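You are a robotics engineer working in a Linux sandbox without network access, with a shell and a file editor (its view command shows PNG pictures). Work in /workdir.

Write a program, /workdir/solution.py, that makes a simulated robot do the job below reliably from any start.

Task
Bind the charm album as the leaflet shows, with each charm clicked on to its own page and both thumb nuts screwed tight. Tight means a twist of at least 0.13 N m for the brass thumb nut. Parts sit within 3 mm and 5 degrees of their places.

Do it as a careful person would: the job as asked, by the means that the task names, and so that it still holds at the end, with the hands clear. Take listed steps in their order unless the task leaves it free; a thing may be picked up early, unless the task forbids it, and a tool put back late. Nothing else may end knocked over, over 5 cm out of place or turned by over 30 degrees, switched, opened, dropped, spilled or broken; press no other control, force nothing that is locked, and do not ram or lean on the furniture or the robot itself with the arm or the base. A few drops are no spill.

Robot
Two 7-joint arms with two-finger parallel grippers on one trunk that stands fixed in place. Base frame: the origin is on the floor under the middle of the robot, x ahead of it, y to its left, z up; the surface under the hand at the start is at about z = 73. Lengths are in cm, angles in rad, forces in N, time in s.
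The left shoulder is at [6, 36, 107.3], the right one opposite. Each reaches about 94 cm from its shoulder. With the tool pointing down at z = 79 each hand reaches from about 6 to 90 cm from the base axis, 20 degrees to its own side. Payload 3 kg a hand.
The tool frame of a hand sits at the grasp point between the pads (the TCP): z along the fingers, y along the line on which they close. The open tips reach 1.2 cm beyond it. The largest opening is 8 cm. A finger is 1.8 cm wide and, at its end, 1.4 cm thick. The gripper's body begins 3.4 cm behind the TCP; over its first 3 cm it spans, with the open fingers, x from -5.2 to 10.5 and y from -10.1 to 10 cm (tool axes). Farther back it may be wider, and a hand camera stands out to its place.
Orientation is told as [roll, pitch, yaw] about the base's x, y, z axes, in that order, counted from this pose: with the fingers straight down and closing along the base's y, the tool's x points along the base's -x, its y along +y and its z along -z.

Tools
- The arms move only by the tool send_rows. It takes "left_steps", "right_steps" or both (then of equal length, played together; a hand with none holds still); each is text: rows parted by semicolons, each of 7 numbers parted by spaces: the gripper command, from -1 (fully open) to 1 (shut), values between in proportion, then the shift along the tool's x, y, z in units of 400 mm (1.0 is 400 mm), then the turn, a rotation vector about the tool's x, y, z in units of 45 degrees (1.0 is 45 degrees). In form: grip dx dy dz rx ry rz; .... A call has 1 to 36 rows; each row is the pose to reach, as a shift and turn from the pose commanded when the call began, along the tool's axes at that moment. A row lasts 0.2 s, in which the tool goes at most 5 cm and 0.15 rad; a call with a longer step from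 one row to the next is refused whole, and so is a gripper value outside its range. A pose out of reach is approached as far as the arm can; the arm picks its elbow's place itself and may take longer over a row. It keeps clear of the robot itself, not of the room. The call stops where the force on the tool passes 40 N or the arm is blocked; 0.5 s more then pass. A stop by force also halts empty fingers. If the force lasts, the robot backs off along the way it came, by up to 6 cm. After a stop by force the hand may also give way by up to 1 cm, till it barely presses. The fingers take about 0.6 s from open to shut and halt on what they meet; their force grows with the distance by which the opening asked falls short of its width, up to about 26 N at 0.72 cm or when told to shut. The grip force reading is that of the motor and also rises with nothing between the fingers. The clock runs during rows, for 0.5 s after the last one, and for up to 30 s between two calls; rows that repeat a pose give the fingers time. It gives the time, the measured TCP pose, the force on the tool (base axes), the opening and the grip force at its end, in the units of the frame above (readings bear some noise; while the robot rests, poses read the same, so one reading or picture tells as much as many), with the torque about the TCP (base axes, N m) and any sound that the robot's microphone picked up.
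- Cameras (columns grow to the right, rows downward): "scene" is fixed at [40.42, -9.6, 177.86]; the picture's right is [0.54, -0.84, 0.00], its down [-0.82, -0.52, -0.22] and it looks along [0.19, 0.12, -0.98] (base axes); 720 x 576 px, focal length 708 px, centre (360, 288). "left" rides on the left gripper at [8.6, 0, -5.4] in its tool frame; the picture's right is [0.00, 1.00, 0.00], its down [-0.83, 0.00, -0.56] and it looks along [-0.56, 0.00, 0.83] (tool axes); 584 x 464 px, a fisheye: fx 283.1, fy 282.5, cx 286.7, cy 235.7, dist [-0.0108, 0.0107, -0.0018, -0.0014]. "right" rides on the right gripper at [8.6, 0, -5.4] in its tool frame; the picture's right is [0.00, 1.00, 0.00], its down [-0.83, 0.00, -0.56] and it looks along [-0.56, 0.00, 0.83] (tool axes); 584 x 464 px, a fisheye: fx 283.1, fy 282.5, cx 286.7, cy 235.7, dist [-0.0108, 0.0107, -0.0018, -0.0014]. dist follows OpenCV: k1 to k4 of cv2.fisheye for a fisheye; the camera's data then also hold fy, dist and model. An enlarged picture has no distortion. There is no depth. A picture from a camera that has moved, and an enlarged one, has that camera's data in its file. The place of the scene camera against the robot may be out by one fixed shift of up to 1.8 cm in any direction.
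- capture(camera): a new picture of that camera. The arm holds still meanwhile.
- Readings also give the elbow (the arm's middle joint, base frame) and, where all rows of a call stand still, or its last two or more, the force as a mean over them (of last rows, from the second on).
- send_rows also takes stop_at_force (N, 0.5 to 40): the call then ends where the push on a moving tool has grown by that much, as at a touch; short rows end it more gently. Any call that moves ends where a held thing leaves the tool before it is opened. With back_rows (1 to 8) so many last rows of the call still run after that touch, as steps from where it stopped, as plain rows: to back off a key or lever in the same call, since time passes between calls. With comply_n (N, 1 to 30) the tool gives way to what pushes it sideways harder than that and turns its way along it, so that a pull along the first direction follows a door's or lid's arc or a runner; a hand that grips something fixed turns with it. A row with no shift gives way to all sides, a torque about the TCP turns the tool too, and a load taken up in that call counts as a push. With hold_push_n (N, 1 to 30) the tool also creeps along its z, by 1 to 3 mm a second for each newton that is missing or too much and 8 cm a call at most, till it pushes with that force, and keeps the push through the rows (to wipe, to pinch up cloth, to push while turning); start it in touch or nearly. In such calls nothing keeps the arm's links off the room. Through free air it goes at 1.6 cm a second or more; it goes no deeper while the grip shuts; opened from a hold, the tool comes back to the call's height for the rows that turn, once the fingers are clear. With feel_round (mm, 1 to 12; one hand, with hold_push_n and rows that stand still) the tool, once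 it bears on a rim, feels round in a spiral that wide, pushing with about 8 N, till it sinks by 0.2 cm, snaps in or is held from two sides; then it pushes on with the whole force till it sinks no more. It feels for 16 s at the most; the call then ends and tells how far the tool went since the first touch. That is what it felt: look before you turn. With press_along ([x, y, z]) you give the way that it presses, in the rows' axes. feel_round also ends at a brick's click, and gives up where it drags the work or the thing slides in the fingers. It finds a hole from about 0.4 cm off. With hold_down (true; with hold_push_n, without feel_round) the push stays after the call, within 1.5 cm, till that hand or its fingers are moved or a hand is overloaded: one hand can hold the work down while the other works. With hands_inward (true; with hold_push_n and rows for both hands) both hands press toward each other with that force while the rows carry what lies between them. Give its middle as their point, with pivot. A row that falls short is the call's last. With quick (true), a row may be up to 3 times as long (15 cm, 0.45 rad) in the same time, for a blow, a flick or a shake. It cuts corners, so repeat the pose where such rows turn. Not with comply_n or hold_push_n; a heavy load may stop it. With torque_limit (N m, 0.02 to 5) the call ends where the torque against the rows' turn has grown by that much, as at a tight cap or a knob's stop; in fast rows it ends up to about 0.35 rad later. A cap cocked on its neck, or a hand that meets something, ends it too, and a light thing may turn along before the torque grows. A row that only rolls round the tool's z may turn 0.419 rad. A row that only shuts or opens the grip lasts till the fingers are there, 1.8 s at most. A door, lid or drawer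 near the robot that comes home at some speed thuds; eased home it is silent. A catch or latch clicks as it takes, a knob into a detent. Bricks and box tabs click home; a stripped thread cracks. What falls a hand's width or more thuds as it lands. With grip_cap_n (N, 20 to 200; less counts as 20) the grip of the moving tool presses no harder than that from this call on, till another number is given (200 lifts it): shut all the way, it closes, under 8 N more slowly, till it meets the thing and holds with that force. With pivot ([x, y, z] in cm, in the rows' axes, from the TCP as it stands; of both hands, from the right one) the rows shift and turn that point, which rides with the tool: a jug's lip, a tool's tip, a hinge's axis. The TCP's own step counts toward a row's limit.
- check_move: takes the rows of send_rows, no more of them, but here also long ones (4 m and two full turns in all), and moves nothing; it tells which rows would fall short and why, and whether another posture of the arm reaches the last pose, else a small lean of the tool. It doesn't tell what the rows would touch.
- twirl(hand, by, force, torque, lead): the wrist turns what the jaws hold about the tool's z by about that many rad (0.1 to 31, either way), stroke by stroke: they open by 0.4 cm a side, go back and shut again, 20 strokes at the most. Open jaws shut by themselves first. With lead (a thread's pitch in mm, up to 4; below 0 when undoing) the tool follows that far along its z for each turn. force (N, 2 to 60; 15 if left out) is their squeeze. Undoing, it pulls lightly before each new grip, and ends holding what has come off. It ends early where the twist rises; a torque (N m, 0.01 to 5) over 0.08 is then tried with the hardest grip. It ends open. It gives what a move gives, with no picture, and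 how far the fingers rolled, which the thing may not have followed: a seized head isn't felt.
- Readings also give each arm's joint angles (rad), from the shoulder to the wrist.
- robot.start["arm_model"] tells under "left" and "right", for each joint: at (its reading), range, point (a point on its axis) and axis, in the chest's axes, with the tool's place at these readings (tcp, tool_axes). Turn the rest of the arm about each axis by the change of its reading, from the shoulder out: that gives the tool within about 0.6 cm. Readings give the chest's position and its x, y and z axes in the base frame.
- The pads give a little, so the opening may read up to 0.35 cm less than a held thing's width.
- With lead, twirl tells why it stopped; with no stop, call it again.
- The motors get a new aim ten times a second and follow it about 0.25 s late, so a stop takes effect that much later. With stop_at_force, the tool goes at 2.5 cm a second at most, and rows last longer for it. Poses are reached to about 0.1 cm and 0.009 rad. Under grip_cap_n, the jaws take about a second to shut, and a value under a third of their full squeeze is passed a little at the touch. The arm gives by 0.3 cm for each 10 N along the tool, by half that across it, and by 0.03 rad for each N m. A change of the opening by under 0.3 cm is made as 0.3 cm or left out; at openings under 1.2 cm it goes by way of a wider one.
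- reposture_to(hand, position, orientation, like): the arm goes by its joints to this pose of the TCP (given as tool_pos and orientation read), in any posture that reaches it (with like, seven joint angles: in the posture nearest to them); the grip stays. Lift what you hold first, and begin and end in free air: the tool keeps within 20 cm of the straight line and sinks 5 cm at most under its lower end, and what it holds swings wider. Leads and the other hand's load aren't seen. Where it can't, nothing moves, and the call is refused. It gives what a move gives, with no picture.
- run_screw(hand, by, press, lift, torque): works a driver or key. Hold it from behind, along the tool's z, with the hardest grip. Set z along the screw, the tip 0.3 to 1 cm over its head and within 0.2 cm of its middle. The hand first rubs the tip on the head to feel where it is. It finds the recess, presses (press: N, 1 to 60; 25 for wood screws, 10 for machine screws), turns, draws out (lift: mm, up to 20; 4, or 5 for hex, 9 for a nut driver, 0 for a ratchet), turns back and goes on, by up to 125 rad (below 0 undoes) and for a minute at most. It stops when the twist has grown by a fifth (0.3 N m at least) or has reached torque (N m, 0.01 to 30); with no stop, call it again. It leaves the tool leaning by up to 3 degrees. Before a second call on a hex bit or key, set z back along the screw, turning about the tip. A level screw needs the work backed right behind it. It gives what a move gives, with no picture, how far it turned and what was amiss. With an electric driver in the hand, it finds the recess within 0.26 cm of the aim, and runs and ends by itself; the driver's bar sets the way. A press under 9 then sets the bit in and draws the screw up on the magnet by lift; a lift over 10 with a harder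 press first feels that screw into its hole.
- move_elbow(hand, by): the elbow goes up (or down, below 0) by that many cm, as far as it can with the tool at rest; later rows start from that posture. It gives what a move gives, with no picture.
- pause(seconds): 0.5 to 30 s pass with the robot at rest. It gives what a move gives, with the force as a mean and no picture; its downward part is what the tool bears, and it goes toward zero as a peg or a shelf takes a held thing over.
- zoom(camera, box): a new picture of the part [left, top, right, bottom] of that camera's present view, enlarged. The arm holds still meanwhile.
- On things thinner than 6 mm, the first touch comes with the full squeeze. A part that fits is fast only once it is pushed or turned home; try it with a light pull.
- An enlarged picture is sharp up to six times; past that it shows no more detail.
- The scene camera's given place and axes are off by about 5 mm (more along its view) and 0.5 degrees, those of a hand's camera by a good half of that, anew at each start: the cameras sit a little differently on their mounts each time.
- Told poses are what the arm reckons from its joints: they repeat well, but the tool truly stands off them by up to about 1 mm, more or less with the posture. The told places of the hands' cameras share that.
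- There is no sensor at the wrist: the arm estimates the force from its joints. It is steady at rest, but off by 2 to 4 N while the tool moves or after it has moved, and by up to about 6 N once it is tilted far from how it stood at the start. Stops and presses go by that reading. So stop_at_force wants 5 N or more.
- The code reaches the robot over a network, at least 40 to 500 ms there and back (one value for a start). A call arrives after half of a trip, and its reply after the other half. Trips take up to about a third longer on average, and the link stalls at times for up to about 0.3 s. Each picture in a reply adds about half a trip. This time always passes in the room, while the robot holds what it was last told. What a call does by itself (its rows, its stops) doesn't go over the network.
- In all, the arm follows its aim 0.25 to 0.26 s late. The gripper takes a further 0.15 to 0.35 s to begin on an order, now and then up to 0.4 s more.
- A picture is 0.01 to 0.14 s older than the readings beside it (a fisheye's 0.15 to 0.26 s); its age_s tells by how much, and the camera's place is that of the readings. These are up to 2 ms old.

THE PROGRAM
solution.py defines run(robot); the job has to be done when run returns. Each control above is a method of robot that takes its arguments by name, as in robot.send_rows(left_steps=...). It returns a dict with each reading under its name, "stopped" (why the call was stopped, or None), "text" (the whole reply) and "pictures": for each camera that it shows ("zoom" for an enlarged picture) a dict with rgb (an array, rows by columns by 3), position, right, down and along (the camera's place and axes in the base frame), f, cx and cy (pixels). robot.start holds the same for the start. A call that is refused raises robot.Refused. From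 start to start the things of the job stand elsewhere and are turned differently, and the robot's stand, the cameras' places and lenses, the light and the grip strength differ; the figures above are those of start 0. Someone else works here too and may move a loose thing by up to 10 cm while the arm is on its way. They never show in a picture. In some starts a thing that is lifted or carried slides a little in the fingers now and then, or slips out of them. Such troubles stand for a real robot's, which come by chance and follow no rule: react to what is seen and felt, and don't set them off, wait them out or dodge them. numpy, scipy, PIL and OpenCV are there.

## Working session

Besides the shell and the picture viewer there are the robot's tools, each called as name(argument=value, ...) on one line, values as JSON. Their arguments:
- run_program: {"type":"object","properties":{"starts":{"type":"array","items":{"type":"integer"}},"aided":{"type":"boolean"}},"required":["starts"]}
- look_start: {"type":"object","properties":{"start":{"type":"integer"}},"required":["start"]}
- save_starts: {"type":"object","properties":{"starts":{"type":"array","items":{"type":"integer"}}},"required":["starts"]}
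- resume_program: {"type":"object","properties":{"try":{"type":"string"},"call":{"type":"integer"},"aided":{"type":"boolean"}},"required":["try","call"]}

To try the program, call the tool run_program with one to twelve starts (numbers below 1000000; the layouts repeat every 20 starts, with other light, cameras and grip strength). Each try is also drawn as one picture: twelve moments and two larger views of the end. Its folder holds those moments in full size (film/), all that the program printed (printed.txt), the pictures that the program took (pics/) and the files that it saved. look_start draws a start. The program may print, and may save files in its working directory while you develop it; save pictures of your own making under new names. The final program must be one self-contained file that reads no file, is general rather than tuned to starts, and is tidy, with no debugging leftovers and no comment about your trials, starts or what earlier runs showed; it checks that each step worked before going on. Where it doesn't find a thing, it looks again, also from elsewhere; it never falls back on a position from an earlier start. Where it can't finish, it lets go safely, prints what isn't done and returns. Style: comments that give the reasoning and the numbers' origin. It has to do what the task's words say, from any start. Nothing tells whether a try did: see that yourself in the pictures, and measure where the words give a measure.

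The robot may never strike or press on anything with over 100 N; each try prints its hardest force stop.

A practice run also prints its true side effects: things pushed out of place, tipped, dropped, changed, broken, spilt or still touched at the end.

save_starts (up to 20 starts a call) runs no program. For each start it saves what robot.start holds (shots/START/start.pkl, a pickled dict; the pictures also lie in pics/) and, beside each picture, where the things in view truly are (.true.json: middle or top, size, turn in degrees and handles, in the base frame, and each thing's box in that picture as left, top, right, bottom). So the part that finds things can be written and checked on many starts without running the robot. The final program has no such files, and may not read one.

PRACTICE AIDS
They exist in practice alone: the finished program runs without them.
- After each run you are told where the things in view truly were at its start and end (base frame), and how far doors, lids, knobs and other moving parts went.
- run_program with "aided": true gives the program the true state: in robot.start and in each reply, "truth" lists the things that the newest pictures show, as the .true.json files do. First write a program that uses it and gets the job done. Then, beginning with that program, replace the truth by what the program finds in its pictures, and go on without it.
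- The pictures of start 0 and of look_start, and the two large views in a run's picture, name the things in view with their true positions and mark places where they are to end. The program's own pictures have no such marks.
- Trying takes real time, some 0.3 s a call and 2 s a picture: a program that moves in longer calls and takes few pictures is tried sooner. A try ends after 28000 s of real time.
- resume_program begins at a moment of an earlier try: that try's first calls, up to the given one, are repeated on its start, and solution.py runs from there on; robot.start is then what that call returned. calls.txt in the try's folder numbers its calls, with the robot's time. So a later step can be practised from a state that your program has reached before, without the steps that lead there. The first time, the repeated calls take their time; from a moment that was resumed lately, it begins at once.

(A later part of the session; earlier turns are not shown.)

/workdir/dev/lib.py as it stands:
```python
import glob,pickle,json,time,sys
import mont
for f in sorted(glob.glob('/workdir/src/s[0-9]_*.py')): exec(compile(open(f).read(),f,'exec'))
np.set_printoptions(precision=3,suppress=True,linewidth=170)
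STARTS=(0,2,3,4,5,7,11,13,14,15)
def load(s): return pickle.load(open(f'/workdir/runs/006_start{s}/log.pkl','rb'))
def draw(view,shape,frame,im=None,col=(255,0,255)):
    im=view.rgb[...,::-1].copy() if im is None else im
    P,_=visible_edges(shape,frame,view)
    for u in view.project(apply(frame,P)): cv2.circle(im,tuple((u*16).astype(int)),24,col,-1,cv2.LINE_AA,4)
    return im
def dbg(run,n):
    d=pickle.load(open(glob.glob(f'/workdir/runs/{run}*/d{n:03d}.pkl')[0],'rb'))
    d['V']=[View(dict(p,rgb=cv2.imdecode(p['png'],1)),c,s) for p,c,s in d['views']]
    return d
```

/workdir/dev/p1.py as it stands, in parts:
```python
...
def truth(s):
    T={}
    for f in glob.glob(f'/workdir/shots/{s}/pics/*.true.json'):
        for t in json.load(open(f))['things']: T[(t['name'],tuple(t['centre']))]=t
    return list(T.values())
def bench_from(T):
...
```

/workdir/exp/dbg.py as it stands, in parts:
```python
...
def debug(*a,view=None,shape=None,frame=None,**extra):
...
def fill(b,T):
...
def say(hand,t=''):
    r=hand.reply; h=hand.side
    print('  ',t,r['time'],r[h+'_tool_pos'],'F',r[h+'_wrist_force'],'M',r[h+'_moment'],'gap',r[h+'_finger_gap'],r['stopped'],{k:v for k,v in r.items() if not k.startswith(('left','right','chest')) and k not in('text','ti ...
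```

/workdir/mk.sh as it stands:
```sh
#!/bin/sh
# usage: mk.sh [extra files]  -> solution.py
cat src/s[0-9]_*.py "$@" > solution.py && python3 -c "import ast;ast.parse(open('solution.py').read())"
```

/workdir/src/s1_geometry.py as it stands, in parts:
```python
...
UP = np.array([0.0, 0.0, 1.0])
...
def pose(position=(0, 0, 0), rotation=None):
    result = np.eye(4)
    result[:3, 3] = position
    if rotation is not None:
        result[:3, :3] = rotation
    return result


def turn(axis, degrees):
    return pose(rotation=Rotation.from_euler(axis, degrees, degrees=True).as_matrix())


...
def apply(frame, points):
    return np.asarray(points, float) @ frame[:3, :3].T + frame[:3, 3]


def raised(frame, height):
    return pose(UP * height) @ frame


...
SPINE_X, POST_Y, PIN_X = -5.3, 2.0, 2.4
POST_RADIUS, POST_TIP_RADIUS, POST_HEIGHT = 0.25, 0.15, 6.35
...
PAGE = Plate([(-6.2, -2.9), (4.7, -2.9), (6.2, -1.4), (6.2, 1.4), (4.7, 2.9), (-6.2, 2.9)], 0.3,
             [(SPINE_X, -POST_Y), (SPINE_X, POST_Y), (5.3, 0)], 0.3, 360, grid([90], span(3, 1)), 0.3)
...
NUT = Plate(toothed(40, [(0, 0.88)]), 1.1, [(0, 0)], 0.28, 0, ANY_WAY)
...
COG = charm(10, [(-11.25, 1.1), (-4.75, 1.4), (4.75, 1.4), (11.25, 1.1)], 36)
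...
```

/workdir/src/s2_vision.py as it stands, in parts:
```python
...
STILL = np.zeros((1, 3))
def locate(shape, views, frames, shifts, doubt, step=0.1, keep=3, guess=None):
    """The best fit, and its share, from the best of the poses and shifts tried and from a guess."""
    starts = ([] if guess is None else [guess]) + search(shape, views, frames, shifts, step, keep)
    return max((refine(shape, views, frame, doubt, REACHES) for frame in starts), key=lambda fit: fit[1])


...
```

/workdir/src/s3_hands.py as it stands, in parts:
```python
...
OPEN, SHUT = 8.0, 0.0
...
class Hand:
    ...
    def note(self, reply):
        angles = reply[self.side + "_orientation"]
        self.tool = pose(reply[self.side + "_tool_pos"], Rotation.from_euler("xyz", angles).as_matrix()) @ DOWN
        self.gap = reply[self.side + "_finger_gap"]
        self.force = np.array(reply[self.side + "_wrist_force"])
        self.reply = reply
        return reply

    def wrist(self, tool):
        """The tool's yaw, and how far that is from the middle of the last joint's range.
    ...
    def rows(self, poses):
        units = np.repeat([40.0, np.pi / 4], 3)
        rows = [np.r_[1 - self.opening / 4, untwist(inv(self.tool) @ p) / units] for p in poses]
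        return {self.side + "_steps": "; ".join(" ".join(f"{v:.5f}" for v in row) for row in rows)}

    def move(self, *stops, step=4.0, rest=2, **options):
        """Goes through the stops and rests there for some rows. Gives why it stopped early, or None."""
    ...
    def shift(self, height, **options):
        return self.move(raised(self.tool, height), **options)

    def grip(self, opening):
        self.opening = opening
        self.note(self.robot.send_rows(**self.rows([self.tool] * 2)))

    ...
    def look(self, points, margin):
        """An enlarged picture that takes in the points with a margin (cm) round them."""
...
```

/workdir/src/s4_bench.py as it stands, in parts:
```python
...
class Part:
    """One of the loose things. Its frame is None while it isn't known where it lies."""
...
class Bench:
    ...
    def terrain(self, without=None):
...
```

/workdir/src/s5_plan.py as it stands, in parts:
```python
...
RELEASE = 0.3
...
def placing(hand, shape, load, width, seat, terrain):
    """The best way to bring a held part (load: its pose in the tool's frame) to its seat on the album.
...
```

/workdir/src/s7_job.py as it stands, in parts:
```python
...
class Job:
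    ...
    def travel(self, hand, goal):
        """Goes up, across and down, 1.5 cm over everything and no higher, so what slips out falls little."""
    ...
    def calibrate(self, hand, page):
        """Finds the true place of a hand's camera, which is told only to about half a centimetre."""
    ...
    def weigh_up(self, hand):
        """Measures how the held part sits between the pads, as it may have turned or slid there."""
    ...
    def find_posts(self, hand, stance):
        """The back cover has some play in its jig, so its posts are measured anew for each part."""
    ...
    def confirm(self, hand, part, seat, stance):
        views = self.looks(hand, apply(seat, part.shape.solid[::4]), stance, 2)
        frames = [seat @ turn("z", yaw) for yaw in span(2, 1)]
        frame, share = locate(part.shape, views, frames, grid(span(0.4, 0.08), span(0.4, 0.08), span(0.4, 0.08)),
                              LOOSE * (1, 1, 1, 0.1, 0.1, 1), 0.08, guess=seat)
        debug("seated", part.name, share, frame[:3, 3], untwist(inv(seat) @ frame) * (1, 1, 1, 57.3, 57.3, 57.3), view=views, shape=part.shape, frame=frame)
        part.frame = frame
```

View /workdir/start0/pics/000_scene.png

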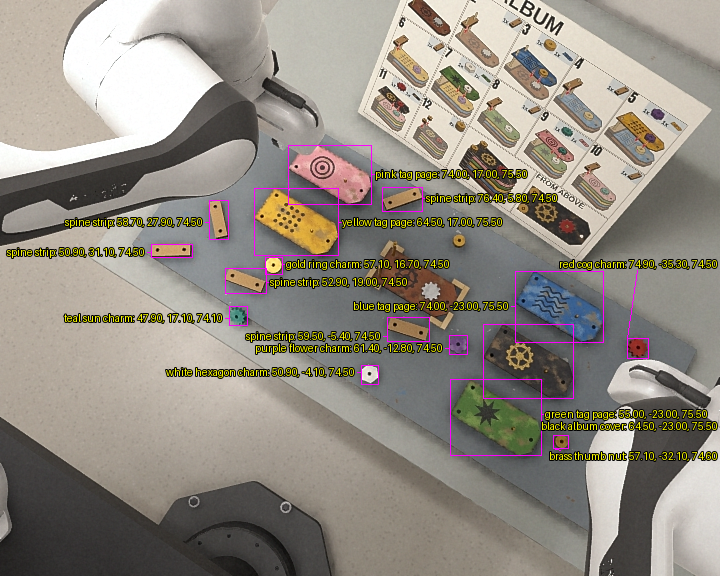

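```bash
cd /workdir/dev && python3 - <<'E'
from p1 import *
for s in range(20):
    T=truth(s); b=bench_from(T)
    print(s,b.board[:2,3],' '.join('%s(%.0f,%.0f%s)'%(p.name.split()[1][:3],*apply(inv(b.board),p.frame[:3,3])[:2],',t%d'%p.tilt if p.tilt else '') for p in b.parts if p.shape is not PAGE))
E
cd /workdir; ls runs; ls runs/013*/ | head -20; head -c 1500 runs/013*/calls.txt
```

```text
0 [66. -3.] str(-22,-13) str(-34,-15) str(-9,10) str(2,-6) str(-31,-7) rin(-20,-9) flo(10,-5) hex(1,-15) sun(-20,-18,t41) cog(32,9) thu(29,-9)
1 [56. -8.] str(-35,4) str(-26,-16) str(-41,-11,t18) str(2,10) str(5,-17) rin(-27,12) flo(12,3) hex(-10,7) sun(-18,-17) cog(33,9) thu(36,-4)
2 [ 71. -18.] str(-38,-3) str(-5,8) str(-35,12) str(-16,-17) str(-7,-17) rin(-41,-8,t90) flo(22,-19,t90) hex(-35,-16) sun(-31,-12) cog(26,13) thu(7,-12)
3 [71.  2.] str(-35,-17) str(-6,10) str(-11,-18,t22) str(-31,-8) str(-9,-11) rin(-35,-6) flo(33,-11) hex(-29,11) sun(-12,8) cog(1,10) thu(-16,-13)
4 [ 66. -13.] str(5,-17) str(-31,9) str(-17,-9) str(-32,-17) str(3,-8) rin(-8,7) flo(36,4) hex(-37,6) sun(-36,1) cog(40,-6,t48) thu(20,-19,t90)
5 [66. -3.] str(-31,12) str(-40,-8) str(-9,10) str(1,-20,t180) str(-35,-15) rin(-10,-10) flo(13,3) hex(-2,8) sun(-38,6) cog(9,-17) thu(-3,-12)
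6 [66.  2.] str(-34,-3) str(-10,4) str(-26,-8) str(10,-19,t180) str(5,10) rin(1,6) flo(39,-14) hex(-20,-17) sun(-39,2) cog(28,2) thu(5,-7)
7 [61. -3.] str(-25,-19,t39) str(-2,-14) str(-32,4) str(-10,10) str(-9,-3) rin(-12,3) flo(28,12) hex(-18,-15) sun(-34,10) cog(31,-17) thu(0,-8)
8 [61. -8.] str(-11,-14) str(-38,-1) str(-31,5) str(-39,-14) str(9,-8) rin(-39,-9) flo(4,10) hex(-31,-14) sun(-25,-12) cog(-1,10) thu(-22,-16)
9 [66. -3.] str(-19,-18,t42) str(-32,-5) str(-37,-12) str(-34,9) str(-4,-8) rin(-10,12) flo(29,4) hex(-27,12) sun(-36,4) cog(32,-17) thu(10,-12)
10 [66.  2.] str(-31,5) str(-6,-7) str(-25,-15) str(6,11) str(-3,-16) rin(-7,10) flo(28,5) hex(-32,11) sun(-40,11) cog(37,-7) thu(7,-17)
11 [66.  2.] str(-39,10) str(-39,-9) str(-8,9) str(-11,-6) str(1,-10) rin(-26,4) flo(12,-16) hex(-30,-12) sun(-20,-18,t47) cog(36,4) thu(22,-17)
12 [ 56. -13.] str(-9,-15) str(-38,6) str(-41,-11) str(7,-17) str(-11,-8) rin(-38,-1) flo(33,9) hex(-10,11) sun(-34,-8) cog(9,1) thu(-16,-17)
13 [ 61. -18.] str(-32,14,t29) str(-5,-14) str(-39,-8) str(-4,10) str(1,-18,t20) rin(-10,-1) flo(30,7) hex(-32,-19,t90) sun(-7,-8) cog(4,-10) thu(-12,-20,t180)
14 [66. -8.] str(-41,6,t24) str(-41,-11,t20) str(-5,-16) str(-9,-4) str(13,-18,t27) rin(-33,8) flo(29,7) hex(-11,-16) sun(-27,3) cog(38,7) thu(7,12)
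15 [ 56. -18.] str(-10,-9) str(-19,-19,t16) str(4,-18,t19) str(8,10) str(-4,-14) rin(-18,3) flo(17,-17) hex(-38,0) sun(-41,6,t30) cog(33,4) thu(-15,-9)
16 [66. -8.] str(-33,-15) str(5,-16) str(-18,-18,t21) str(-34,1) str(-6,-13) rin(-13,12) flo(20,-6) hex(-37,8) sun(-24,3) cog(1,8) thu(29,-16)
17 [61. -8.] str(-30,-18,t18) str(-23,-13) str(-10,-9) str(-38,-4) str(-30,-10) rin(-25,4) flo(39,-11) hex(-9,-1) sun(-28,11) cog(19,4) thu(-3,7)
18 [56.  2.] str(-9,-13) str(-10,9) str(-2,8) str(-31,-16) str(-18,-10) rin(-20,-15) flo(28,1) hex(-39,-1) sun(-26,13) cog(2,-8) thu(3,12)
19 [66.  2.] str(-24,-9) str(-26,-17) str(-39,-10) str(-8,-18,t18) str(-35,0) rin(-29,-10) flo(31,-16) hex(-34,-14) sun(-33,10) cog(12,-1) thu(3,6)
002_start10
003_start10
004_start10
005_start10
006_start0
006_start11
006_start13
006_start14
006_start15
006_start2
006_start3
006_start4
006_start5
006_start7
007_start10
008_start10
009_start10
010_start10
011_start10
012_start10
013_start10
calls.txt
d001.pkl
d001_sight.jpg
d002.pkl
d002_sight.jpg
d003.pkl
d003_held.jpg
d004.pkl
d004_posts.jpg
d005.pkl
d005_held.jpg
d006.pkl
d006_posts.jpg
d007.pkl
d007_held.jpg
d008.pkl
d008_posts.jpg
d009.pkl
d009_held.jpg
d010.pkl
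1 4.0 s send_rows
2 6.6 s send_rows
3 7.1 s zoom
4 9.4 s send_rows
5 9.8 s zoom
6 12.1 s send_rows
7 12.6 s zoom
8 13.3 s zoom
9 14.1 s zoom
10 18.9 s send_rows
11 19.4 s zoom
12 20.3 s capture
13 20.9 s capture
14 21.6 s capture
15 24.1 s send_rows
16 24.6 s zoom
17 26.9 s send_rows
18 28.9 s send_rows
19 30.6 s send_rows
20 32.4 s send_rows
21 34.2 s send_rows
22 36.3 s send_rows
23 38.6 s send_rows
24 40.6 s send_rows
25 41.1 s zoom
26 45.1 s send_rows
27 45.6 s zoom
28 47.7 s send_rows
29 48.1 s zoom
30 50.6 s send_rows
31 52.4 s send_rows
32 54.2 s send_rows
33 56.0 s send_rows
34 58.3 s send_rows
35 60.5 s send_rows
36 61.0 s zoom
37 63.6 s send_rows
38 64.1 s zoom
39 66.1 s send_rows
40 66.6 s zoom
41 69.1 s send_rows
42 70.9 s send_rows
43 72.7 s send_rows
44 74.5 s send_rows
45 76.3 s send_rows
46 77.8 s send_rows
47 79.6 s send_rows
48 80.1 s zoom
49 82.8 s send_rows
50 83.3 s zoom
51 85.5 s send_rows
52 86.0 s zoom
53 88.5 s send_rows
54 90.3 s send_rows
55 92.1 s send_rows
56 94.4 s send_rows
57 96.6 s send_rows
58 97.0 s zoom
59 99.8 s send_rows
60 100.2 s zoom
61 102.3 s send_rows
62 102.8 s zoom
63 105.3 s send_rows
64 107.1 s send_rows
65 109.0 s send_rows
66 111.0 s send_rows
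67 111.5 s zoom
68 114.1 s send_rows
69 114.6 s zoom
70 116.7 s send_rows
71 117.1 s zoom
72 119.7 s send_rows
73 121.4 s send_rows
74 123.2 s send_rows
75 125.0 s send_rows
76 126.5 s send_rows
77 128.2 s send_rows
78 128.7 s zoom
79 131.4 s send_rows
80 131.9 s zoom
81 134.0 s send_row
```

```bash
cd /workdir && cat > exp/e5.py <<'E'

def run(robot):
    j=Job(robot); b=j.bench; fill(b,robot.start['truth'])
    P=lambda n:[p for p in b.parts if n in p.name and not p.bound]
    q=apply(inv(b.board),P('brass')[0].frame[:3,3])[:2]
    var=min((('A',(7,-17)),('D',(5,-7)),('C',(-22,-16)),('B',(3,12))),key=lambda v:norm(q-v[1]))[0]; print('VARIANT',var)
    if var in 'AC': j.calibrate(j.hands[0],P('yellow')[0]); j.hands=j.hands[:1]
    else: j.calibrate(j.hands[1],P('green')[0]); j.hands=j.hands[1:]
    def take(part,seat):
        old=part.frame
        try: return j.take(part,seat)
        except Trouble as e:
            print(e); T=[t for h in ('left','right','scene') for t in robot.capture(camera=h)['truth'] if t['name']==part.name]
            t=min(T,key=lambda t:norm(t['centre']-old[:3,3])); part.frame=pose([*t['centre'][:2],old[2,3]])@turn('z',t['yaw']+(12.75 if part.shape is COG else 0))
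            return j.take(part,seat)
    def feel(hand,push,wide):
        t0=hand.reply['time']; z0=hand.tool[:3,3].copy()
        hand.note(robot.send_rows(**hand.rows([hand.tool]*3),hold_push_n=push,feel_round=wide))
        print('FEEL',push,wide,'dt',round(hand.reply['time']-t0,1),'moved',hand.tool[:3,3]-z0); say(hand); print([l for l in hand.reply['text'].split('\n') if not l.startswith(('left','right','chest','time'))])
    if var in 'AB':
        if var=='A': part=[p for p in P('strip') if abs(p.frame[0,3]-51.3)<.3][0]; where=pose((SPINE_X,0,.4))
        else: part=P('black')[0]; where=pose((0,0,2.05))
        hand=take(part,b.album@where); sh=part.shape
        cost,goal,short=placing(hand,sh,hand.load,hand.gap,b.album@where,b.terrain())
        spin=inv(b.album@where)@goal
        for off in ((.15,0),(0,-.15),(-.2,.15),(0,0)):
            j.find_posts(hand,goal@inv(hand.load)); goal=pose((*off,0))@b.album@where@spin
            tip=b.album[2,3]+POST_HEIGHT; at=raised(goal,tip+sh.thick/2+.2-goal[2,3])@inv(hand.load)
            j.travel(hand,raised(at,1.2)); hand.move(at,step=.7); print('OFF',off,'err',hand.tool[:3,3]-at[:3,3])
            st=hand.shift(-2.2,step=1,stop_at_force=6)
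            print('end',hand.tool[:3,3]-at[:3,3]+UP*.2,'F',hand.force,st)
            if st:
                feel(hand,6,3); print('  now',hand.tool[:3,3]-at[:3,3]+UP*.2)
                if hand.tool[2,3]-at[2,3]+.2>-1.3: feel(hand,6,2); print('  now',hand.tool[:3,3]-at[:3,3]+UP*.2)
            j.weigh_up(hand)
            hand.shift(at[2,3]+1-hand.tool[2,3],step=1); j.weigh_up(hand)
    if var=='C':
        page=P('yellow')[0]
        for name,pn,off,how in (('teal','yellow',(0,0),'plain'),('white','pink',(.12,0),'plain'),('gold',None,(0,.15),'feel')):
            if pn is None: page=Part('cover',PAGE); page.frame=raised(b.album,-.15); page=P('green')[0]
            else: page=P(pn)[0]
            part=P(name)[0]; where=pose((PIN_X,0,.55))
            hand=take(part,page.frame@where); sh=part.shape
            cost,goal,short=placing(hand,sh,hand.load,hand.gap,page.frame@where,b.terrain())
            spin=inv(page.frame@where)@goal
            j.confirm(hand,page,page.frame,goal@inv(hand.load)); goal=pose((*off,0))@page.frame@where@spin
            at=goal@inv(hand.load); j.travel(hand,raised(at,2)); hand.move(raised(at,.85),step=.7)
            print('OFF',off,'err',hand.tool[:3,3]-at[:3,3]-UP*.85)
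            if how=='plain':
                for f in (6,12,20,30):
                    st=hand.move(raised(hand.tool,at[2,3]-hand.tool[2,3]-.03*f-.1),step=.3,stop_at_force=f); print('push',f,hand.tool[:3,3]-at[:3,3]); say(hand)
                j.weigh_up(hand)
                if hand.tool[2,3]-at[2,3]>.2: feel(hand,25,3); print('  now',hand.tool[:3,3]-at[:3,3])
            else:
                feel(hand,25,3); print('  now',hand.tool[:3,3]-at[:3,3])
            j.weigh_up(hand)
            hand.grip(hand.gap+2*RELEASE+.2); hand.part=None; part.frame=goal; part.bound=True
            hand.move(raised(hand.tool,2),step=1); hand.opening=OPEN
            j.confirm(hand,part,goal,hand.tool)
    if var=='D':
        part=P('brass')[0]; where=pose((SPINE_X,-2,POST_HEIGHT+.3))
        hand=take(part,b.album@where)
        cost,goal,short=placing(hand,NUT,hand.load,hand.gap,b.album@where,b.terrain())
        j.find_posts(hand,goal@inv(hand.load)); goal=pose(apply(b.album,(SPINE_X,-2,POST_HEIGHT+.55)),goal[:3,:3]); at=goal@inv(hand.load)
        j.travel(hand,raised(at,1.4)); hand.move(raised(at,.25),step=.6); print('err',hand.tool[:3,3]-at[:3,3]-UP*.25,'load',hand.load[:3,3])
        hand.shift(-1.5,step=.3,stop_at_force=5); print('on',hand.tool[:3,3]-at[:3,3]); say(hand); j.weigh_up(hand)
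        for by in (6.3,6.3,12):
            hand.note(robot.twirl(hand=hand.side,by=by,force=15,torque=.15,lead=.8)); print('tw',hand.tool[:3,3]-at[:3,3],hand.wrist(hand.tool)); say(hand)
            print([l for l in hand.reply['text'].split('\n') if not l.startswith(('left','right','chest','time'))])
            hand.part=None; v=hand.look(apply(goal,(0,0,-.5)),1.8)
            fr,sh=locate(NUT,[v],[raised(goal,z) for z in np.arange(-2,.3,.1)],STILL,np.array([.02,.02,1,.05,.05,.5]))
            debug('nut',sh,fr[:3,3]-goal[:3,3],view=v,shape=NUT,frame=fr)
E
./mk.sh exp/dbg.py exp/e5.py
```

```text
(no output)
```

run_program(starts=[10,6,8,18], aided=true)

```text
start 10: the program ran to its end; ended at 158 s after 65 calls; force stops 0; side effects: alb strip is still touched; picture: runs/014_start10/film.png
truly, at the start (base frame, cm): spine strip middle [70.5, 33.1, 74.5], turned -70.0 degrees; blue tag page middle [74.0, -18.0, 75.5], turned -90.0 degrees; spine strip middle [59.4, 8.3, 74.5], turned 15.0 degrees; yellow tag page middle [64.5, 22.0, 75.5], turned -90.0 degrees; spine strip middle [51.3, 27.3, 74.5], turned -91.0 degrees; green tag page middle [55.0, -18.0, 75.5], turned -90.0 degrees; spine strip middle [76.9, -4.0, 74.5], turned -16.0 degrees; pink tag page middle [74.0, 22.0, 75.5], turned -90.0 degrees; spine strip middle [49.9, 5.4, 74.5], turned 180.0 degrees; black album cover middle [64.5, -18.0, 75.5], turned -90.0 degrees; gold ring charm middle [76.2, 9.4, 74.5], turned -112.0 degrees; purple flower charm middle [70.7, -26.4, 74.5], turned -170.0 degrees; white hexagon charm middle [76.7, 34.5, 74.5], turned -60.0 degrees; teal sun charm middle [76.9, 41.5, 74.5], turned -1.0 degrees; red cog charm middle [59.0, -35.4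, 74.5], turned -97.0 degrees; brass thumb nut middle [49.4, -5.3, 74.6], turned -158.0 degrees
truly, at the end (base frame, cm): spine strip middle [70.5, 33.1, 74.5], turned -70.0 degrees; blue tag page middle [74.0, -18.0, 75.5], turned -90.0 degrees; spine strip middle [59.4, 8.3, 74.5], turned 15.0 degrees; yellow tag page middle [64.5, 22.0, 75.5], turned -90.0 degrees; spine strip middle [66.0, 7.3, 82.6], turned -90.0 degrees; green tag page middle [55.0, -18.0, 75.5], turned -90.0 degrees; spine strip middle [76.9, -4.0, 74.5], turned -16.0 degrees; pink tag page middle [74.0, 22.0, 75.5], turned -90.0 degrees; spine strip middle [49.9, 5.4, 74.5], turned 180.0 degrees; black album cover middle [64.5, -18.0, 75.5], turned -90.0 degrees; gold ring charm middle [76.2, 9.4, 74.5], turned -112.0 degrees; purple flower charm middle [70.7, -26.4, 74.5], turned -171.0 degrees; white hexagon charm middle [76.7, 34.5, 74.5], turned -61.0 degrees; teal sun charm middle [76.9, 41.5, 74.5], turned -2.0 degrees; red cog charm middle [59.0, -35.4, 74.5], turned -97.0 degrees; brass thumb nut middle [49.4, -5.3, 74.6], turned -158.0 degrees
7.5 [66.37, 7.42, 82.32] F [-3.0, -2.1, 5.2] M [0.11, -0.1, 0.09] gap 5.73 None {'the left tool went since the first touch': [0.16, 0.29, 0.03]}
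['the left tool went since the first touch: [0.16, 0.29, 0.03]']
  now [0.22 0.26 0.01]
FEEL 6 2 dt 8.2 moved [-0.31 -0.02 -4.7 ]
    115.7 [66.06, 7.4, 77.62] F [0.3, -0.1, 2.0] M [-0.05, 0.02, 0.15] gap 5.73 stopped in row 3 (left hand): it sank and bears again, or is held from two sides; the commanded pose is now the measured one {'the left tool went since the first touch': [-0.28, -0.02, -4.71], 'stopped in row 3 (left hand)': 'it sank and bears again, or is held from two sides; the commanded pose is now the measured one'}
['the left tool went since the first touch: [-0.28, -0.02, -4.71]', 'stopped in row 3 (left hand): it sank and bears again, or is held from two sides; the commanded pose is now the measured one']
  now [-0.09  0.24 -4.69]
d007 held spine strip 0.88 [0.03 0.   0.82] [ 0.   -0.    0.    0.03 -0.1   0.04] 5.73
d008 held spine strip 1.0 [0.02 0.01 0.82] [ 0.    0.   -0.   -0.06  0.09 -0.07] 5.73
d009 posts 0.92 [66.15  7.35 74.71] -90.12
OFF (-0.2, 0.15) err [-0.02 -0.01  0.  ]
end [-0.   -0.03 -0.88] F [-0.3  1.  -1.8] stopped in row 3 (left hand): the force on the tool changed by as much as was asked; the commanded pose now lies on the row's line, as far along as the tool got
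FEEL 6 3 dt 5.9 moved [ 0.04 -0.05 -3.76]
    137.7 [65.98, 7.39, 77.64] F [-0.2, 0.3, 1.6] M [-0.09, 0.0, 0.21] gap 5.73 stopped in row 3 (left hand): it sank and bears again, or is held from two sides; the commanded pose is now the measured one {'the left tool went since the first touch': [-0.04, -0.03, -3.71], 'stopped in row 3 (left hand)': 'it sank and bears again, or is held from two sides; the commanded pose is now the measured one'}
['the left tool went since the first touch: [-0.04, -0.03, -3.71]', 'stopped in row 3 (left hand): it sank and bears again, or is held from two sides; the commanded pose is now the measured one']
  now [ 0.04 -0.08 -4.64]
d010 held spine strip 0.88 [0.02 0.01 0.82] [ 0.    0.   -0.   -0.07 -0.12 -0.08] 5.73
d011 held spine strip 1.0 [0.03 0.01 0.82] [-0.   -0.    0.    0.08  0.12  0.1 ] 5.73
d012 posts 0.91 [66.09  7.35 74.74] -90.11
OFF (0, 0) err [-0.02  0.01 -0.  ]
end [-0.01  0.05 -2.02] F [-0.7  0.6  1.7] None
d013 held spine strip 0.91 [0.05 0.   0.81] [-0.02 -0.    0.02 -0.04  0.06 -0.05] 5.73
d014 held spine strip 1.0 [0.03 0.01 0.82] [ 0.02  0.01 -0.01  0.01 -0.02  0.02] 5.73

start 6: the program ran to its end; ended at 131 s after 34 calls; force stops 0; side effects: none; picture: runs/014_start6/film.png
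truly, at the start (base frame, cm): spine strip middle [62.8, 36.4, 74.5], turned 38.0 degrees; blue tag page middle [74.0, -18.0, 75.5], turned -90.0 degrees; spine strip middle [69.9, 12.0, 74.5], turned 123.0 degrees; yellow tag page middle [64.5, 22.0, 75.5], turned -90.0 degrees; spine strip middle [57.5, 27.9, 74.5], turned -140.0 degrees; green tag page middle [55.0, -18.0, 75.5], turned -90.0 degrees; spine strip middle [46.6, -8.5, 73.4], turned 1.0 degrees; pink tag page middle [74.0, 22.0, 75.5], turned -90.0 degrees; spine strip middle [76.5, -2.5, 74.5], turned -178.0 degrees; black album cover middle [64.5, -18.0, 75.5], turned -90.0 degrees; gold ring charm middle [72.5, 0.6, 74.5], turned 96.0 degrees; purple flower charm middle [51.7, -36.9, 74.5], turned -12.0 degrees; white hexagon charm middle [48.9, 21.9, 74.5], turned -141.0 degrees; teal sun charm middle [67.9, 40.9, 74.5], turned 96.0 degrees; red cog charm middle [67.6, -25.8, 74.5], turned 54.0 degrees; brass thumb nut middle [59.0, -3.4, 74.6], turned -5.0 degrees
truly, at the end (base frame, cm): spine strip middle [62.8, 36.4, 74.5], turned 38.0 degrees; blue tag page middle [74.0, -18.0, 75.5], turned -90.0 degrees; spine strip middle [69.9, 12.0, 74.5], turned 123.0 degrees; yellow tag page middle [64.5, 22.0, 75.5], turned -90.0 degrees; spine strip middle [57.5, 27.9, 74.5], turned -140.0 degrees; green tag page middle [55.0, -18.0, 75.5], turned -90.0 degrees; spine strip middle [46.6, -8.5, 73.4], turned 1.0 degrees; pink tag page middle [74.0, 22.0, 75.5], turned -90.0 degrees; spine strip middle [76.5, -2.5, 74.5], turned -178.0 degrees; black album cover middle [64.5, -18.0, 75.5], turned -90.0 degrees; gold ring charm middle [72.5, 0.6, 74.5], turned 96.0 degrees; purple flower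 charm middle [51.7, -36.9, 74.5], turned -12.0 degrees; white hexagon charm middle [48.9, 21.9, 74.5], turned -141.0 degrees; teal sun charm middle [67.9, 40.9, 74.5], turned 96.0 degrees; red cog charm middle [67.6, -25.8, 74.5], turned 54.0 degrees; brass thumb nut middle [63.9, 7.3, 81.0], turned 35.0 degrees
VARIANT D
 calibrated right 1.0 0.98 [ 54.96 -18.01  75.18] [ 0.07 -0.   -0.58  0.   -0.   -0.  ]
d001 sight brass thumb nut 0.93 [59.02 -3.39 74.65]
 grasp brass thumb nut right 1.6 1.76 0.7 [ 55.   -21.58] 0.0 [-0.    0.    0.75]
 down None [ 0.02 -0.05 -0.01  0.   -0.    0.  ] [-0.4 -0.4  0.2]
 shut 1.68 [-0.1  0.1  0.1]
d002 held brass thumb nut 1.0 [0.06 0.   0.7 ] [ 0.01 -0.08  0.    0.16 -0.38 -0.  ] 1.68
d003 posts 0.9 [66.05  7.32 74.76] -90.09
err [-0.04  0.01  0.09] load [0.06 0.   0.7 ]
on [-0.03  0.   -0.37]
    33.6 [64.03, 7.38, 81.99] F [0.2, -1.2, 0.6] M [0.2, -0.18, -0.08] gap 1.68 stopped in row 4 (right hand): the force on the tool changed by as much as was asked; the commanded pose now lies on the row's line, as far along as the tool got {'stopped in row 4 (right hand)': "the force on the tool changed by as much as was asked; the commanded pose now lies on the row's line, as far along as the tool got"}
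d004 held brass thumb nut 0.96 [0.09 0.   0.69] [-0.01 -0.02  0.01 -0.15  0.22  0.  ] 1.68
tw [-0.   -0.05 -0.42] (np.float64(73.79676347678618), np.float64(-7.936055617576983))
    61.5 [64.06, 7.33, 81.94] F [0.1, -1.4, -0.6] M [-0.1, -0.3, -0.12] gap 2.83 None {'fingers rolled': 6.301, 'strokes': 4}
['fingers rolled: 6.301', 'strokes: 4']
d005 nut 0.68 [ 0.01 -0.   -0.46]
tw [-0.03 -0.1  -0.48] (np.float64(72.59375264307528), np.float64(-9.121547480400864))
    90.3 [64.03, 7.28, 81.88] F [-0.6, -0.5, -0.2] M [0.05, -0.3, -0.06] gap 2.83 None {'fingers rolled': 6.301, 'strokes': 4}
['fingers rolled: 6.301', 'strokes: 4']
d006 nut 0.83 [ 0.01 -0.   -0.53]
tw [-0.13 -0.1  -0.74] (np.float64(-75.51526443848978), np.float64(-157.27794617523034))
    131.1 [63.93, 7.28, 81.62] F [0.6, -1.6, 0.9] M [0.2, -0.15, -0.18] gap 2.78 None {'fingers rolled': 12.008, 'strokes': 5}
['fingers rolled: 12.008', 'strokes: 5']
d007 nut 0.39 [-0.   -0.   -2.04]

start 8: the program ran to its end; ended at 129 s after 89 calls; force stops 2, the hardest at 41 N; side effects: none; picture: runs/014_start8/film.png
truly, at the start (base frame, cm): spine strip middle [46.7, 2.6, 74.5], turned 96.0 degrees; blue tag page middle [69.0, -28.0, 75.5], turned -90.0 degrees; spine strip middle [60.1, 30.5, 74.5], turned 64.0 degrees; yellow tag page middle [59.5, 12.0, 75.5], turned -90.0 degrees; spine strip middle [66.2, 23.2, 74.5], turned 122.0 degrees; green tag page middle [50.0, -28.0, 75.5], turned -90.0 degrees; spine strip middle [46.7, 31.2, 74.5], turned -112.0 degrees; pink tag page middle [69.0, 12.0, 75.5], turned -90.0 degrees; spine strip middle [52.6, -16.7, 74.5], turned 172.0 degrees; black album cover middle [59.5, -28.0, 75.5], turned -90.0 degrees; gold ring charm middle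 [52.3, 31.1, 74.5], turned 170.0 degrees; purple flower charm middle [71.2, -11.7, 74.5], turned 68.0 degrees; white hexagon charm middle [47.0, 23.2, 74.5], turned 127.0 degrees; teal sun charm middle [49.3, 17.1, 74.5], turned 162.0 degrees; red cog charm middle [71.1, -7.4, 74.5], turned 92.0 degrees; brass thumb nut middle [45.2, 13.8, 74.6], turned 133.0 degrees
truly, at the end (base frame, cm): spine strip middle [46.7, 2.6, 74.5], turned 96.0 degrees; blue tag page middle [69.0, -28.0, 75.5], turned -90.0 degrees; spine strip middle [60.1, 30.5, 74.5], turned 64.0 degrees; yellow tag page middle [59.7, 11.9, 75.5], turned -89.0 degrees; spine strip middle [66.2, 23.2, 74.5], turned 122.0 degrees; green tag page middle [50.2, -28.4, 75.5], turned -90.0 degrees; spine strip middle [46.7, 31.2, 74.5], turned -112.0 degrees; pink tag page middle [69.6, 11.8, 75.5], turned -89.0 degrees; spine strip middle [52.6, -16.7, 74.5], turned 172.0 degrees; black album cover middle [59.5, -28.0, 75.5], turned -90.0 degrees; gold ring charm middle [50.2, -30.8, 75.7], turned 144.0 degrees; purple flower charm middle [71.2, -11.7, 74.5], turned 68.0 degrees; white hexagon charm middle [69.6, 9.4, 75.7], turned 90.0 degrees; teal sun charm middle [59.8, 9.4, 75.8], turned 141.0 degrees; red cog charm middle [71.1, -7.4, 74.5], turned 92.0 degrees; brass thumb nut middle [45.2, 13.8, 74.6], turned 133.0 degrees
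-0.07 -0.04]
    70.8 [69.25, 9.52, 76.66] F [-3.1, 0.6, 12.3] M [0.0, -0.12, -0.01] gap 2.15 None {'stops so far': '1, the hardest at 41 N'}
push 20 [ 0.16 -0.06 -0.18]
    72.4 [69.24, 9.53, 76.52] F [-7.0, 2.1, 22.7] M [0.06, -0.02, -0.02] gap 2.15 None {'heard': 'snap', 'stops so far': '1, the hardest at 41 N'}
push 30 [ 0.37 -0.13 -0.2 ]
    73.9 [69.45, 9.46, 76.5] F [-1.1, 0.7, 4.1] M [0.02, -0.04, -0.17] gap 2.15 stopped in row 5 (left hand): the force on the tool passed its limit at 41 N (the readings are from after the stop); the commanded pose is now the measured one {'stops so far': '2, the hardest at 41 N', 'stopped in row 5 (left hand)': 'the force on the tool passed its limit at 41 N (the readings are from after the stop); the commanded pose is now the measured one'}
d010 held white hexagon charm 0.98 [-0.09  0.01  0.88] [-0.02 -0.    0.06 -0.5   1.16 -0.1 ] 2.15
d011 held white hexagon charm 0.98 [-0.09  0.01  0.87] [ 0.   -0.    0.   -0.04  0.    0.05] 2.15
d012 seated white hexagon charm 1.0 [69.57  9.36 75.68] [-0.18 -0.5  -0.07 -1.03  1.01  0.36]
d013 sight gold ring charm 1.0 [52.27 31.07 74.49]
 grasp gold ring charm left 4.13 2.4 0.7 [-33.5   17.48] 10.0 [0.   0.   1.05]
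 down None [ 0.09 -0.02  0.   -0.   -0.    0.  ] [ 0.4 -0.9  1.2]
 shut 2.11 [-0.2 -0.6  1.6]
d014 held gold ring charm 1.0 [-0.09  0.01  1.05] [-0.04  0.05 -0.01  0.79  0.14 -0.  ] 2.11
d015 seated green tag page 0.88 [ 50.   -28.04  75.21] [ 0.04 -0.    0.06 -0.6  -0.3  -0.09]
OFF (0, 0.15) err [ 0.11 -0.03  0.03]
FEEL 25 3 dt 13.1 moved [ 0.1  -0.55 -1.02]
    122.0 [50.08, -30.64, 76.66] F [-2.4, 0.4, 5.1] M [0.03, -0.17, -0.01] gap 2.11 stopped in row 3 (left hand): it sank and bears again, or is held from two sides; the commanded pose is now the measured one {'the left tool went since the first touch': [0.06, -0.5, -0.64], 'heard': 'snap', 'stops so far': '2, the hardest at 41 N', 'stopped in row 3 (left hand)': 'it sank and bears again, or is held from two sides; the commanded pose is now the measured one'}
['the left tool went since the first touch: [0.06, -0.5, -0.64]', 'heard: snap', 'stops so far: 2, the hardest at 41 N', 'stopped in row 3 (left hand): it sank and bears again, or is held from two sides; the commanded pose is now the measured one']
  now [ 0.21 -0.58 -0.14]
d016 held gold ring charm 1.0 [-0.1   0.01  1.06] [-0.01  0.01 -0.01  0.15  0.09  0.  ] 2.11
d017 seated gold ring charm 0.8 [ 50.15 -30.87  75.64] [-0.43  0.43 -0.13  0.03 -0.08 -0.13]

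start 18: the program ran to its end; ended at 94 s after 62 calls; force stops 0; side effects: alb black is still touched; picture: runs/014_start18/film.png
truly, at the start (base frame, cm): spine strip middle [42.6, 11.2, 74.5], turned -50.0 degrees; blue tag page middle [64.0, -18.0, 75.5], turned -90.0 degrees; spine strip middle [65.3, 12.3, 74.5], turned 92.0 degrees; yellow tag page middle [54.5, 22.0, 75.5], turned -90.0 degrees; spine strip middle [64.0, 3.7, 74.5], turned 175.0 degrees; green tag page middle [45.0, -18.0, 75.5], turned -90.0 degrees; spine strip middle [40.3, 32.5, 74.5], turned -90.0 degrees; pink tag page middle [64.0, 22.0, 75.5], turned -90.0 degrees; spine strip middle [45.9, 20.1, 74.5], turned -7.0 degrees; black album cover middle [54.5, -18.0, 75.5], turned -90.0 degrees; gold ring charm middle [40.9, 22.2, 74.5], turned -52.0 degrees; purple flower charm middle [56.6, -26.0, 74.5], turned 12.0 degrees; white hexagon charm middle [54.9, 41.0, 74.5], turned 176.0 degrees; teal sun charm middle [69.4, 28.4, 74.5], turned -99.0 degrees; red cog charm middle [47.7, -0.4, 74.5], turned -14.0 degrees; brass thumb nut middle [67.6, -1.2, 74.6], turned -97.0 degrees
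truly, at the end (base frame, cm): spine strip middle [42.6, 11.2, 74.5], turned -50.0 degrees; blue tag page middle [64.0, -18.0, 75.5], turned -90.0 degrees; spine strip middle [65.3, 12.3, 74.5], turned 92.0 degrees; yellow tag page middle [54.5, 22.0, 75.5], turned -90.0 degrees; spine strip middle [64.0, 3.7, 74.5], turned 175.0 degrees; green tag page middle [45.0, -18.0, 75.5], turned -90.0 degrees; spine strip middle [40.3, 32.5, 74.5], turned -90.0 degrees; pink tag page middle [64.0, 22.0, 75.5], turned -90.0 degrees; spine strip middle [45.9, 20.1, 74.5], turned -7.0 degrees; black album cover middle [55.9, 1.8, 82.7], turned -90.0 degrees; gold ring charm middle [40.9, 22.2, 74.5], turned -52.0 degrees; purple flower charm middle [56.6, -26.0, 74.5], turned 12.0 degrees; white hexagon charm middle [54.9, 41.0, 74.5], turned 176.0 degrees; teal sun charm middle [69.4, 28.4, 74.5], turned -99.0 degrees; red cog charm middle [47.7, -0.4, 74.5], turned -14.0 degrees; brass thumb nut middle [67.6, -1.2, 74.6], turned -97.0 degrees
 F [1.5 0.9 2.2] stopped in row 4 (right hand): the force on the tool changed by as much as was asked; the commanded pose now lies on the row's line, as far along as the tool got
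FEEL 6 3 dt 5.2 moved [ 0.08  0.3  -1.71]
    55.1 [55.98, 1.01, 78.51] F [0.2, 2.0, 3.5] M [-0.11, 0.02, 0.2] gap 5.71 stopped in row 3 (right hand): it sank and bears again, or is held from two sides; the commanded pose is now the measured one {'the right tool went since the first touch': [0.02, 0.23, -1.39], 'stopped in row 3 (right hand)': 'it sank and bears again, or is held from two sides; the commanded pose is now the measured one'}
['the right tool went since the first touch: [0.02, 0.23, -1.39]', 'stopped in row 3 (right hand): it sank and bears again, or is held from two sides; the commanded pose is now the measured one']
  now [ 0.08  0.45 -3.23]
d007 held black album cover 0.98 [-1.05  0.    0.04] [ 0.09 -0.01  0.46  0.09 19.02  0.34] 5.71
d008 held black album cover 0.93 [-1.06  0.    0.04] [-0.   -0.    0.    0.16  0.03 -0.02] 5.71
d009 posts 0.96 [55.93  7.21 74.74] -90.25
OFF (-0.2, 0.15) err [-0.    0.05 -0.06]
end [-0.01  0.07  0.07] F [ 0.   1.5 -0.1] stopped in row 2 (right hand): the force on the tool changed by as much as was asked; the commanded pose now lies on the row's line, as far along as the tool got
FEEL 6 3 dt 9.7 moved [ 0.06 -1.64 -5.17]
    77.5 [55.75, -0.49, 76.54] F [0.5, 0.5, 0.6] M [-0.3, 0.09, -0.02] gap 5.71 stopped in row 3 (right hand): it sank and bears again, or is held from two sides; the commanded pose is now the measured one {'the right tool went since the first touch': [0.01, -1.44, -4.79], 'stopped in row 3 (right hand)': 'it sank and bears again, or is held from two sides; the commanded pose is now the measured one'}
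['the right tool went since the first touch: [0.01, -1.44, -4.79]', 'stopped in row 3 (right hand): it sank and bears again, or is held from two sides; the commanded pose is now the measured one']
  now [ 0.05 -1.57 -5.1 ]
d010 held black album cover 0.94 [-1.   0.  -0.1] [ 0.01  0.    0.15 -0.41  9.11  0.05] 5.71
d011 held black album cover 0.97 [-1.01  0.   -0.1 ] [-0.   -0.   -0.    0.01 -0.03  0.01] 5.71
d012 posts 0.96 [55.97  7.22 74.75] -90.02
OFF (0, 0) err [ 0.04 -0.02  0.05]
end [ 0.01  0.01 -1.98] F [2.2 3.7 2.4] None
d013 held black album cover 0.96 [-1.01  0.   -0.1 ] [-0.   -0.   -0.    0.14  0.07  0.01] 5.71
d014 held black album cover 0.97 [-1.01  0.   -0.1 ] [ 0.   -0.    0.    0.02  0.04 -0.01] 5.71
```

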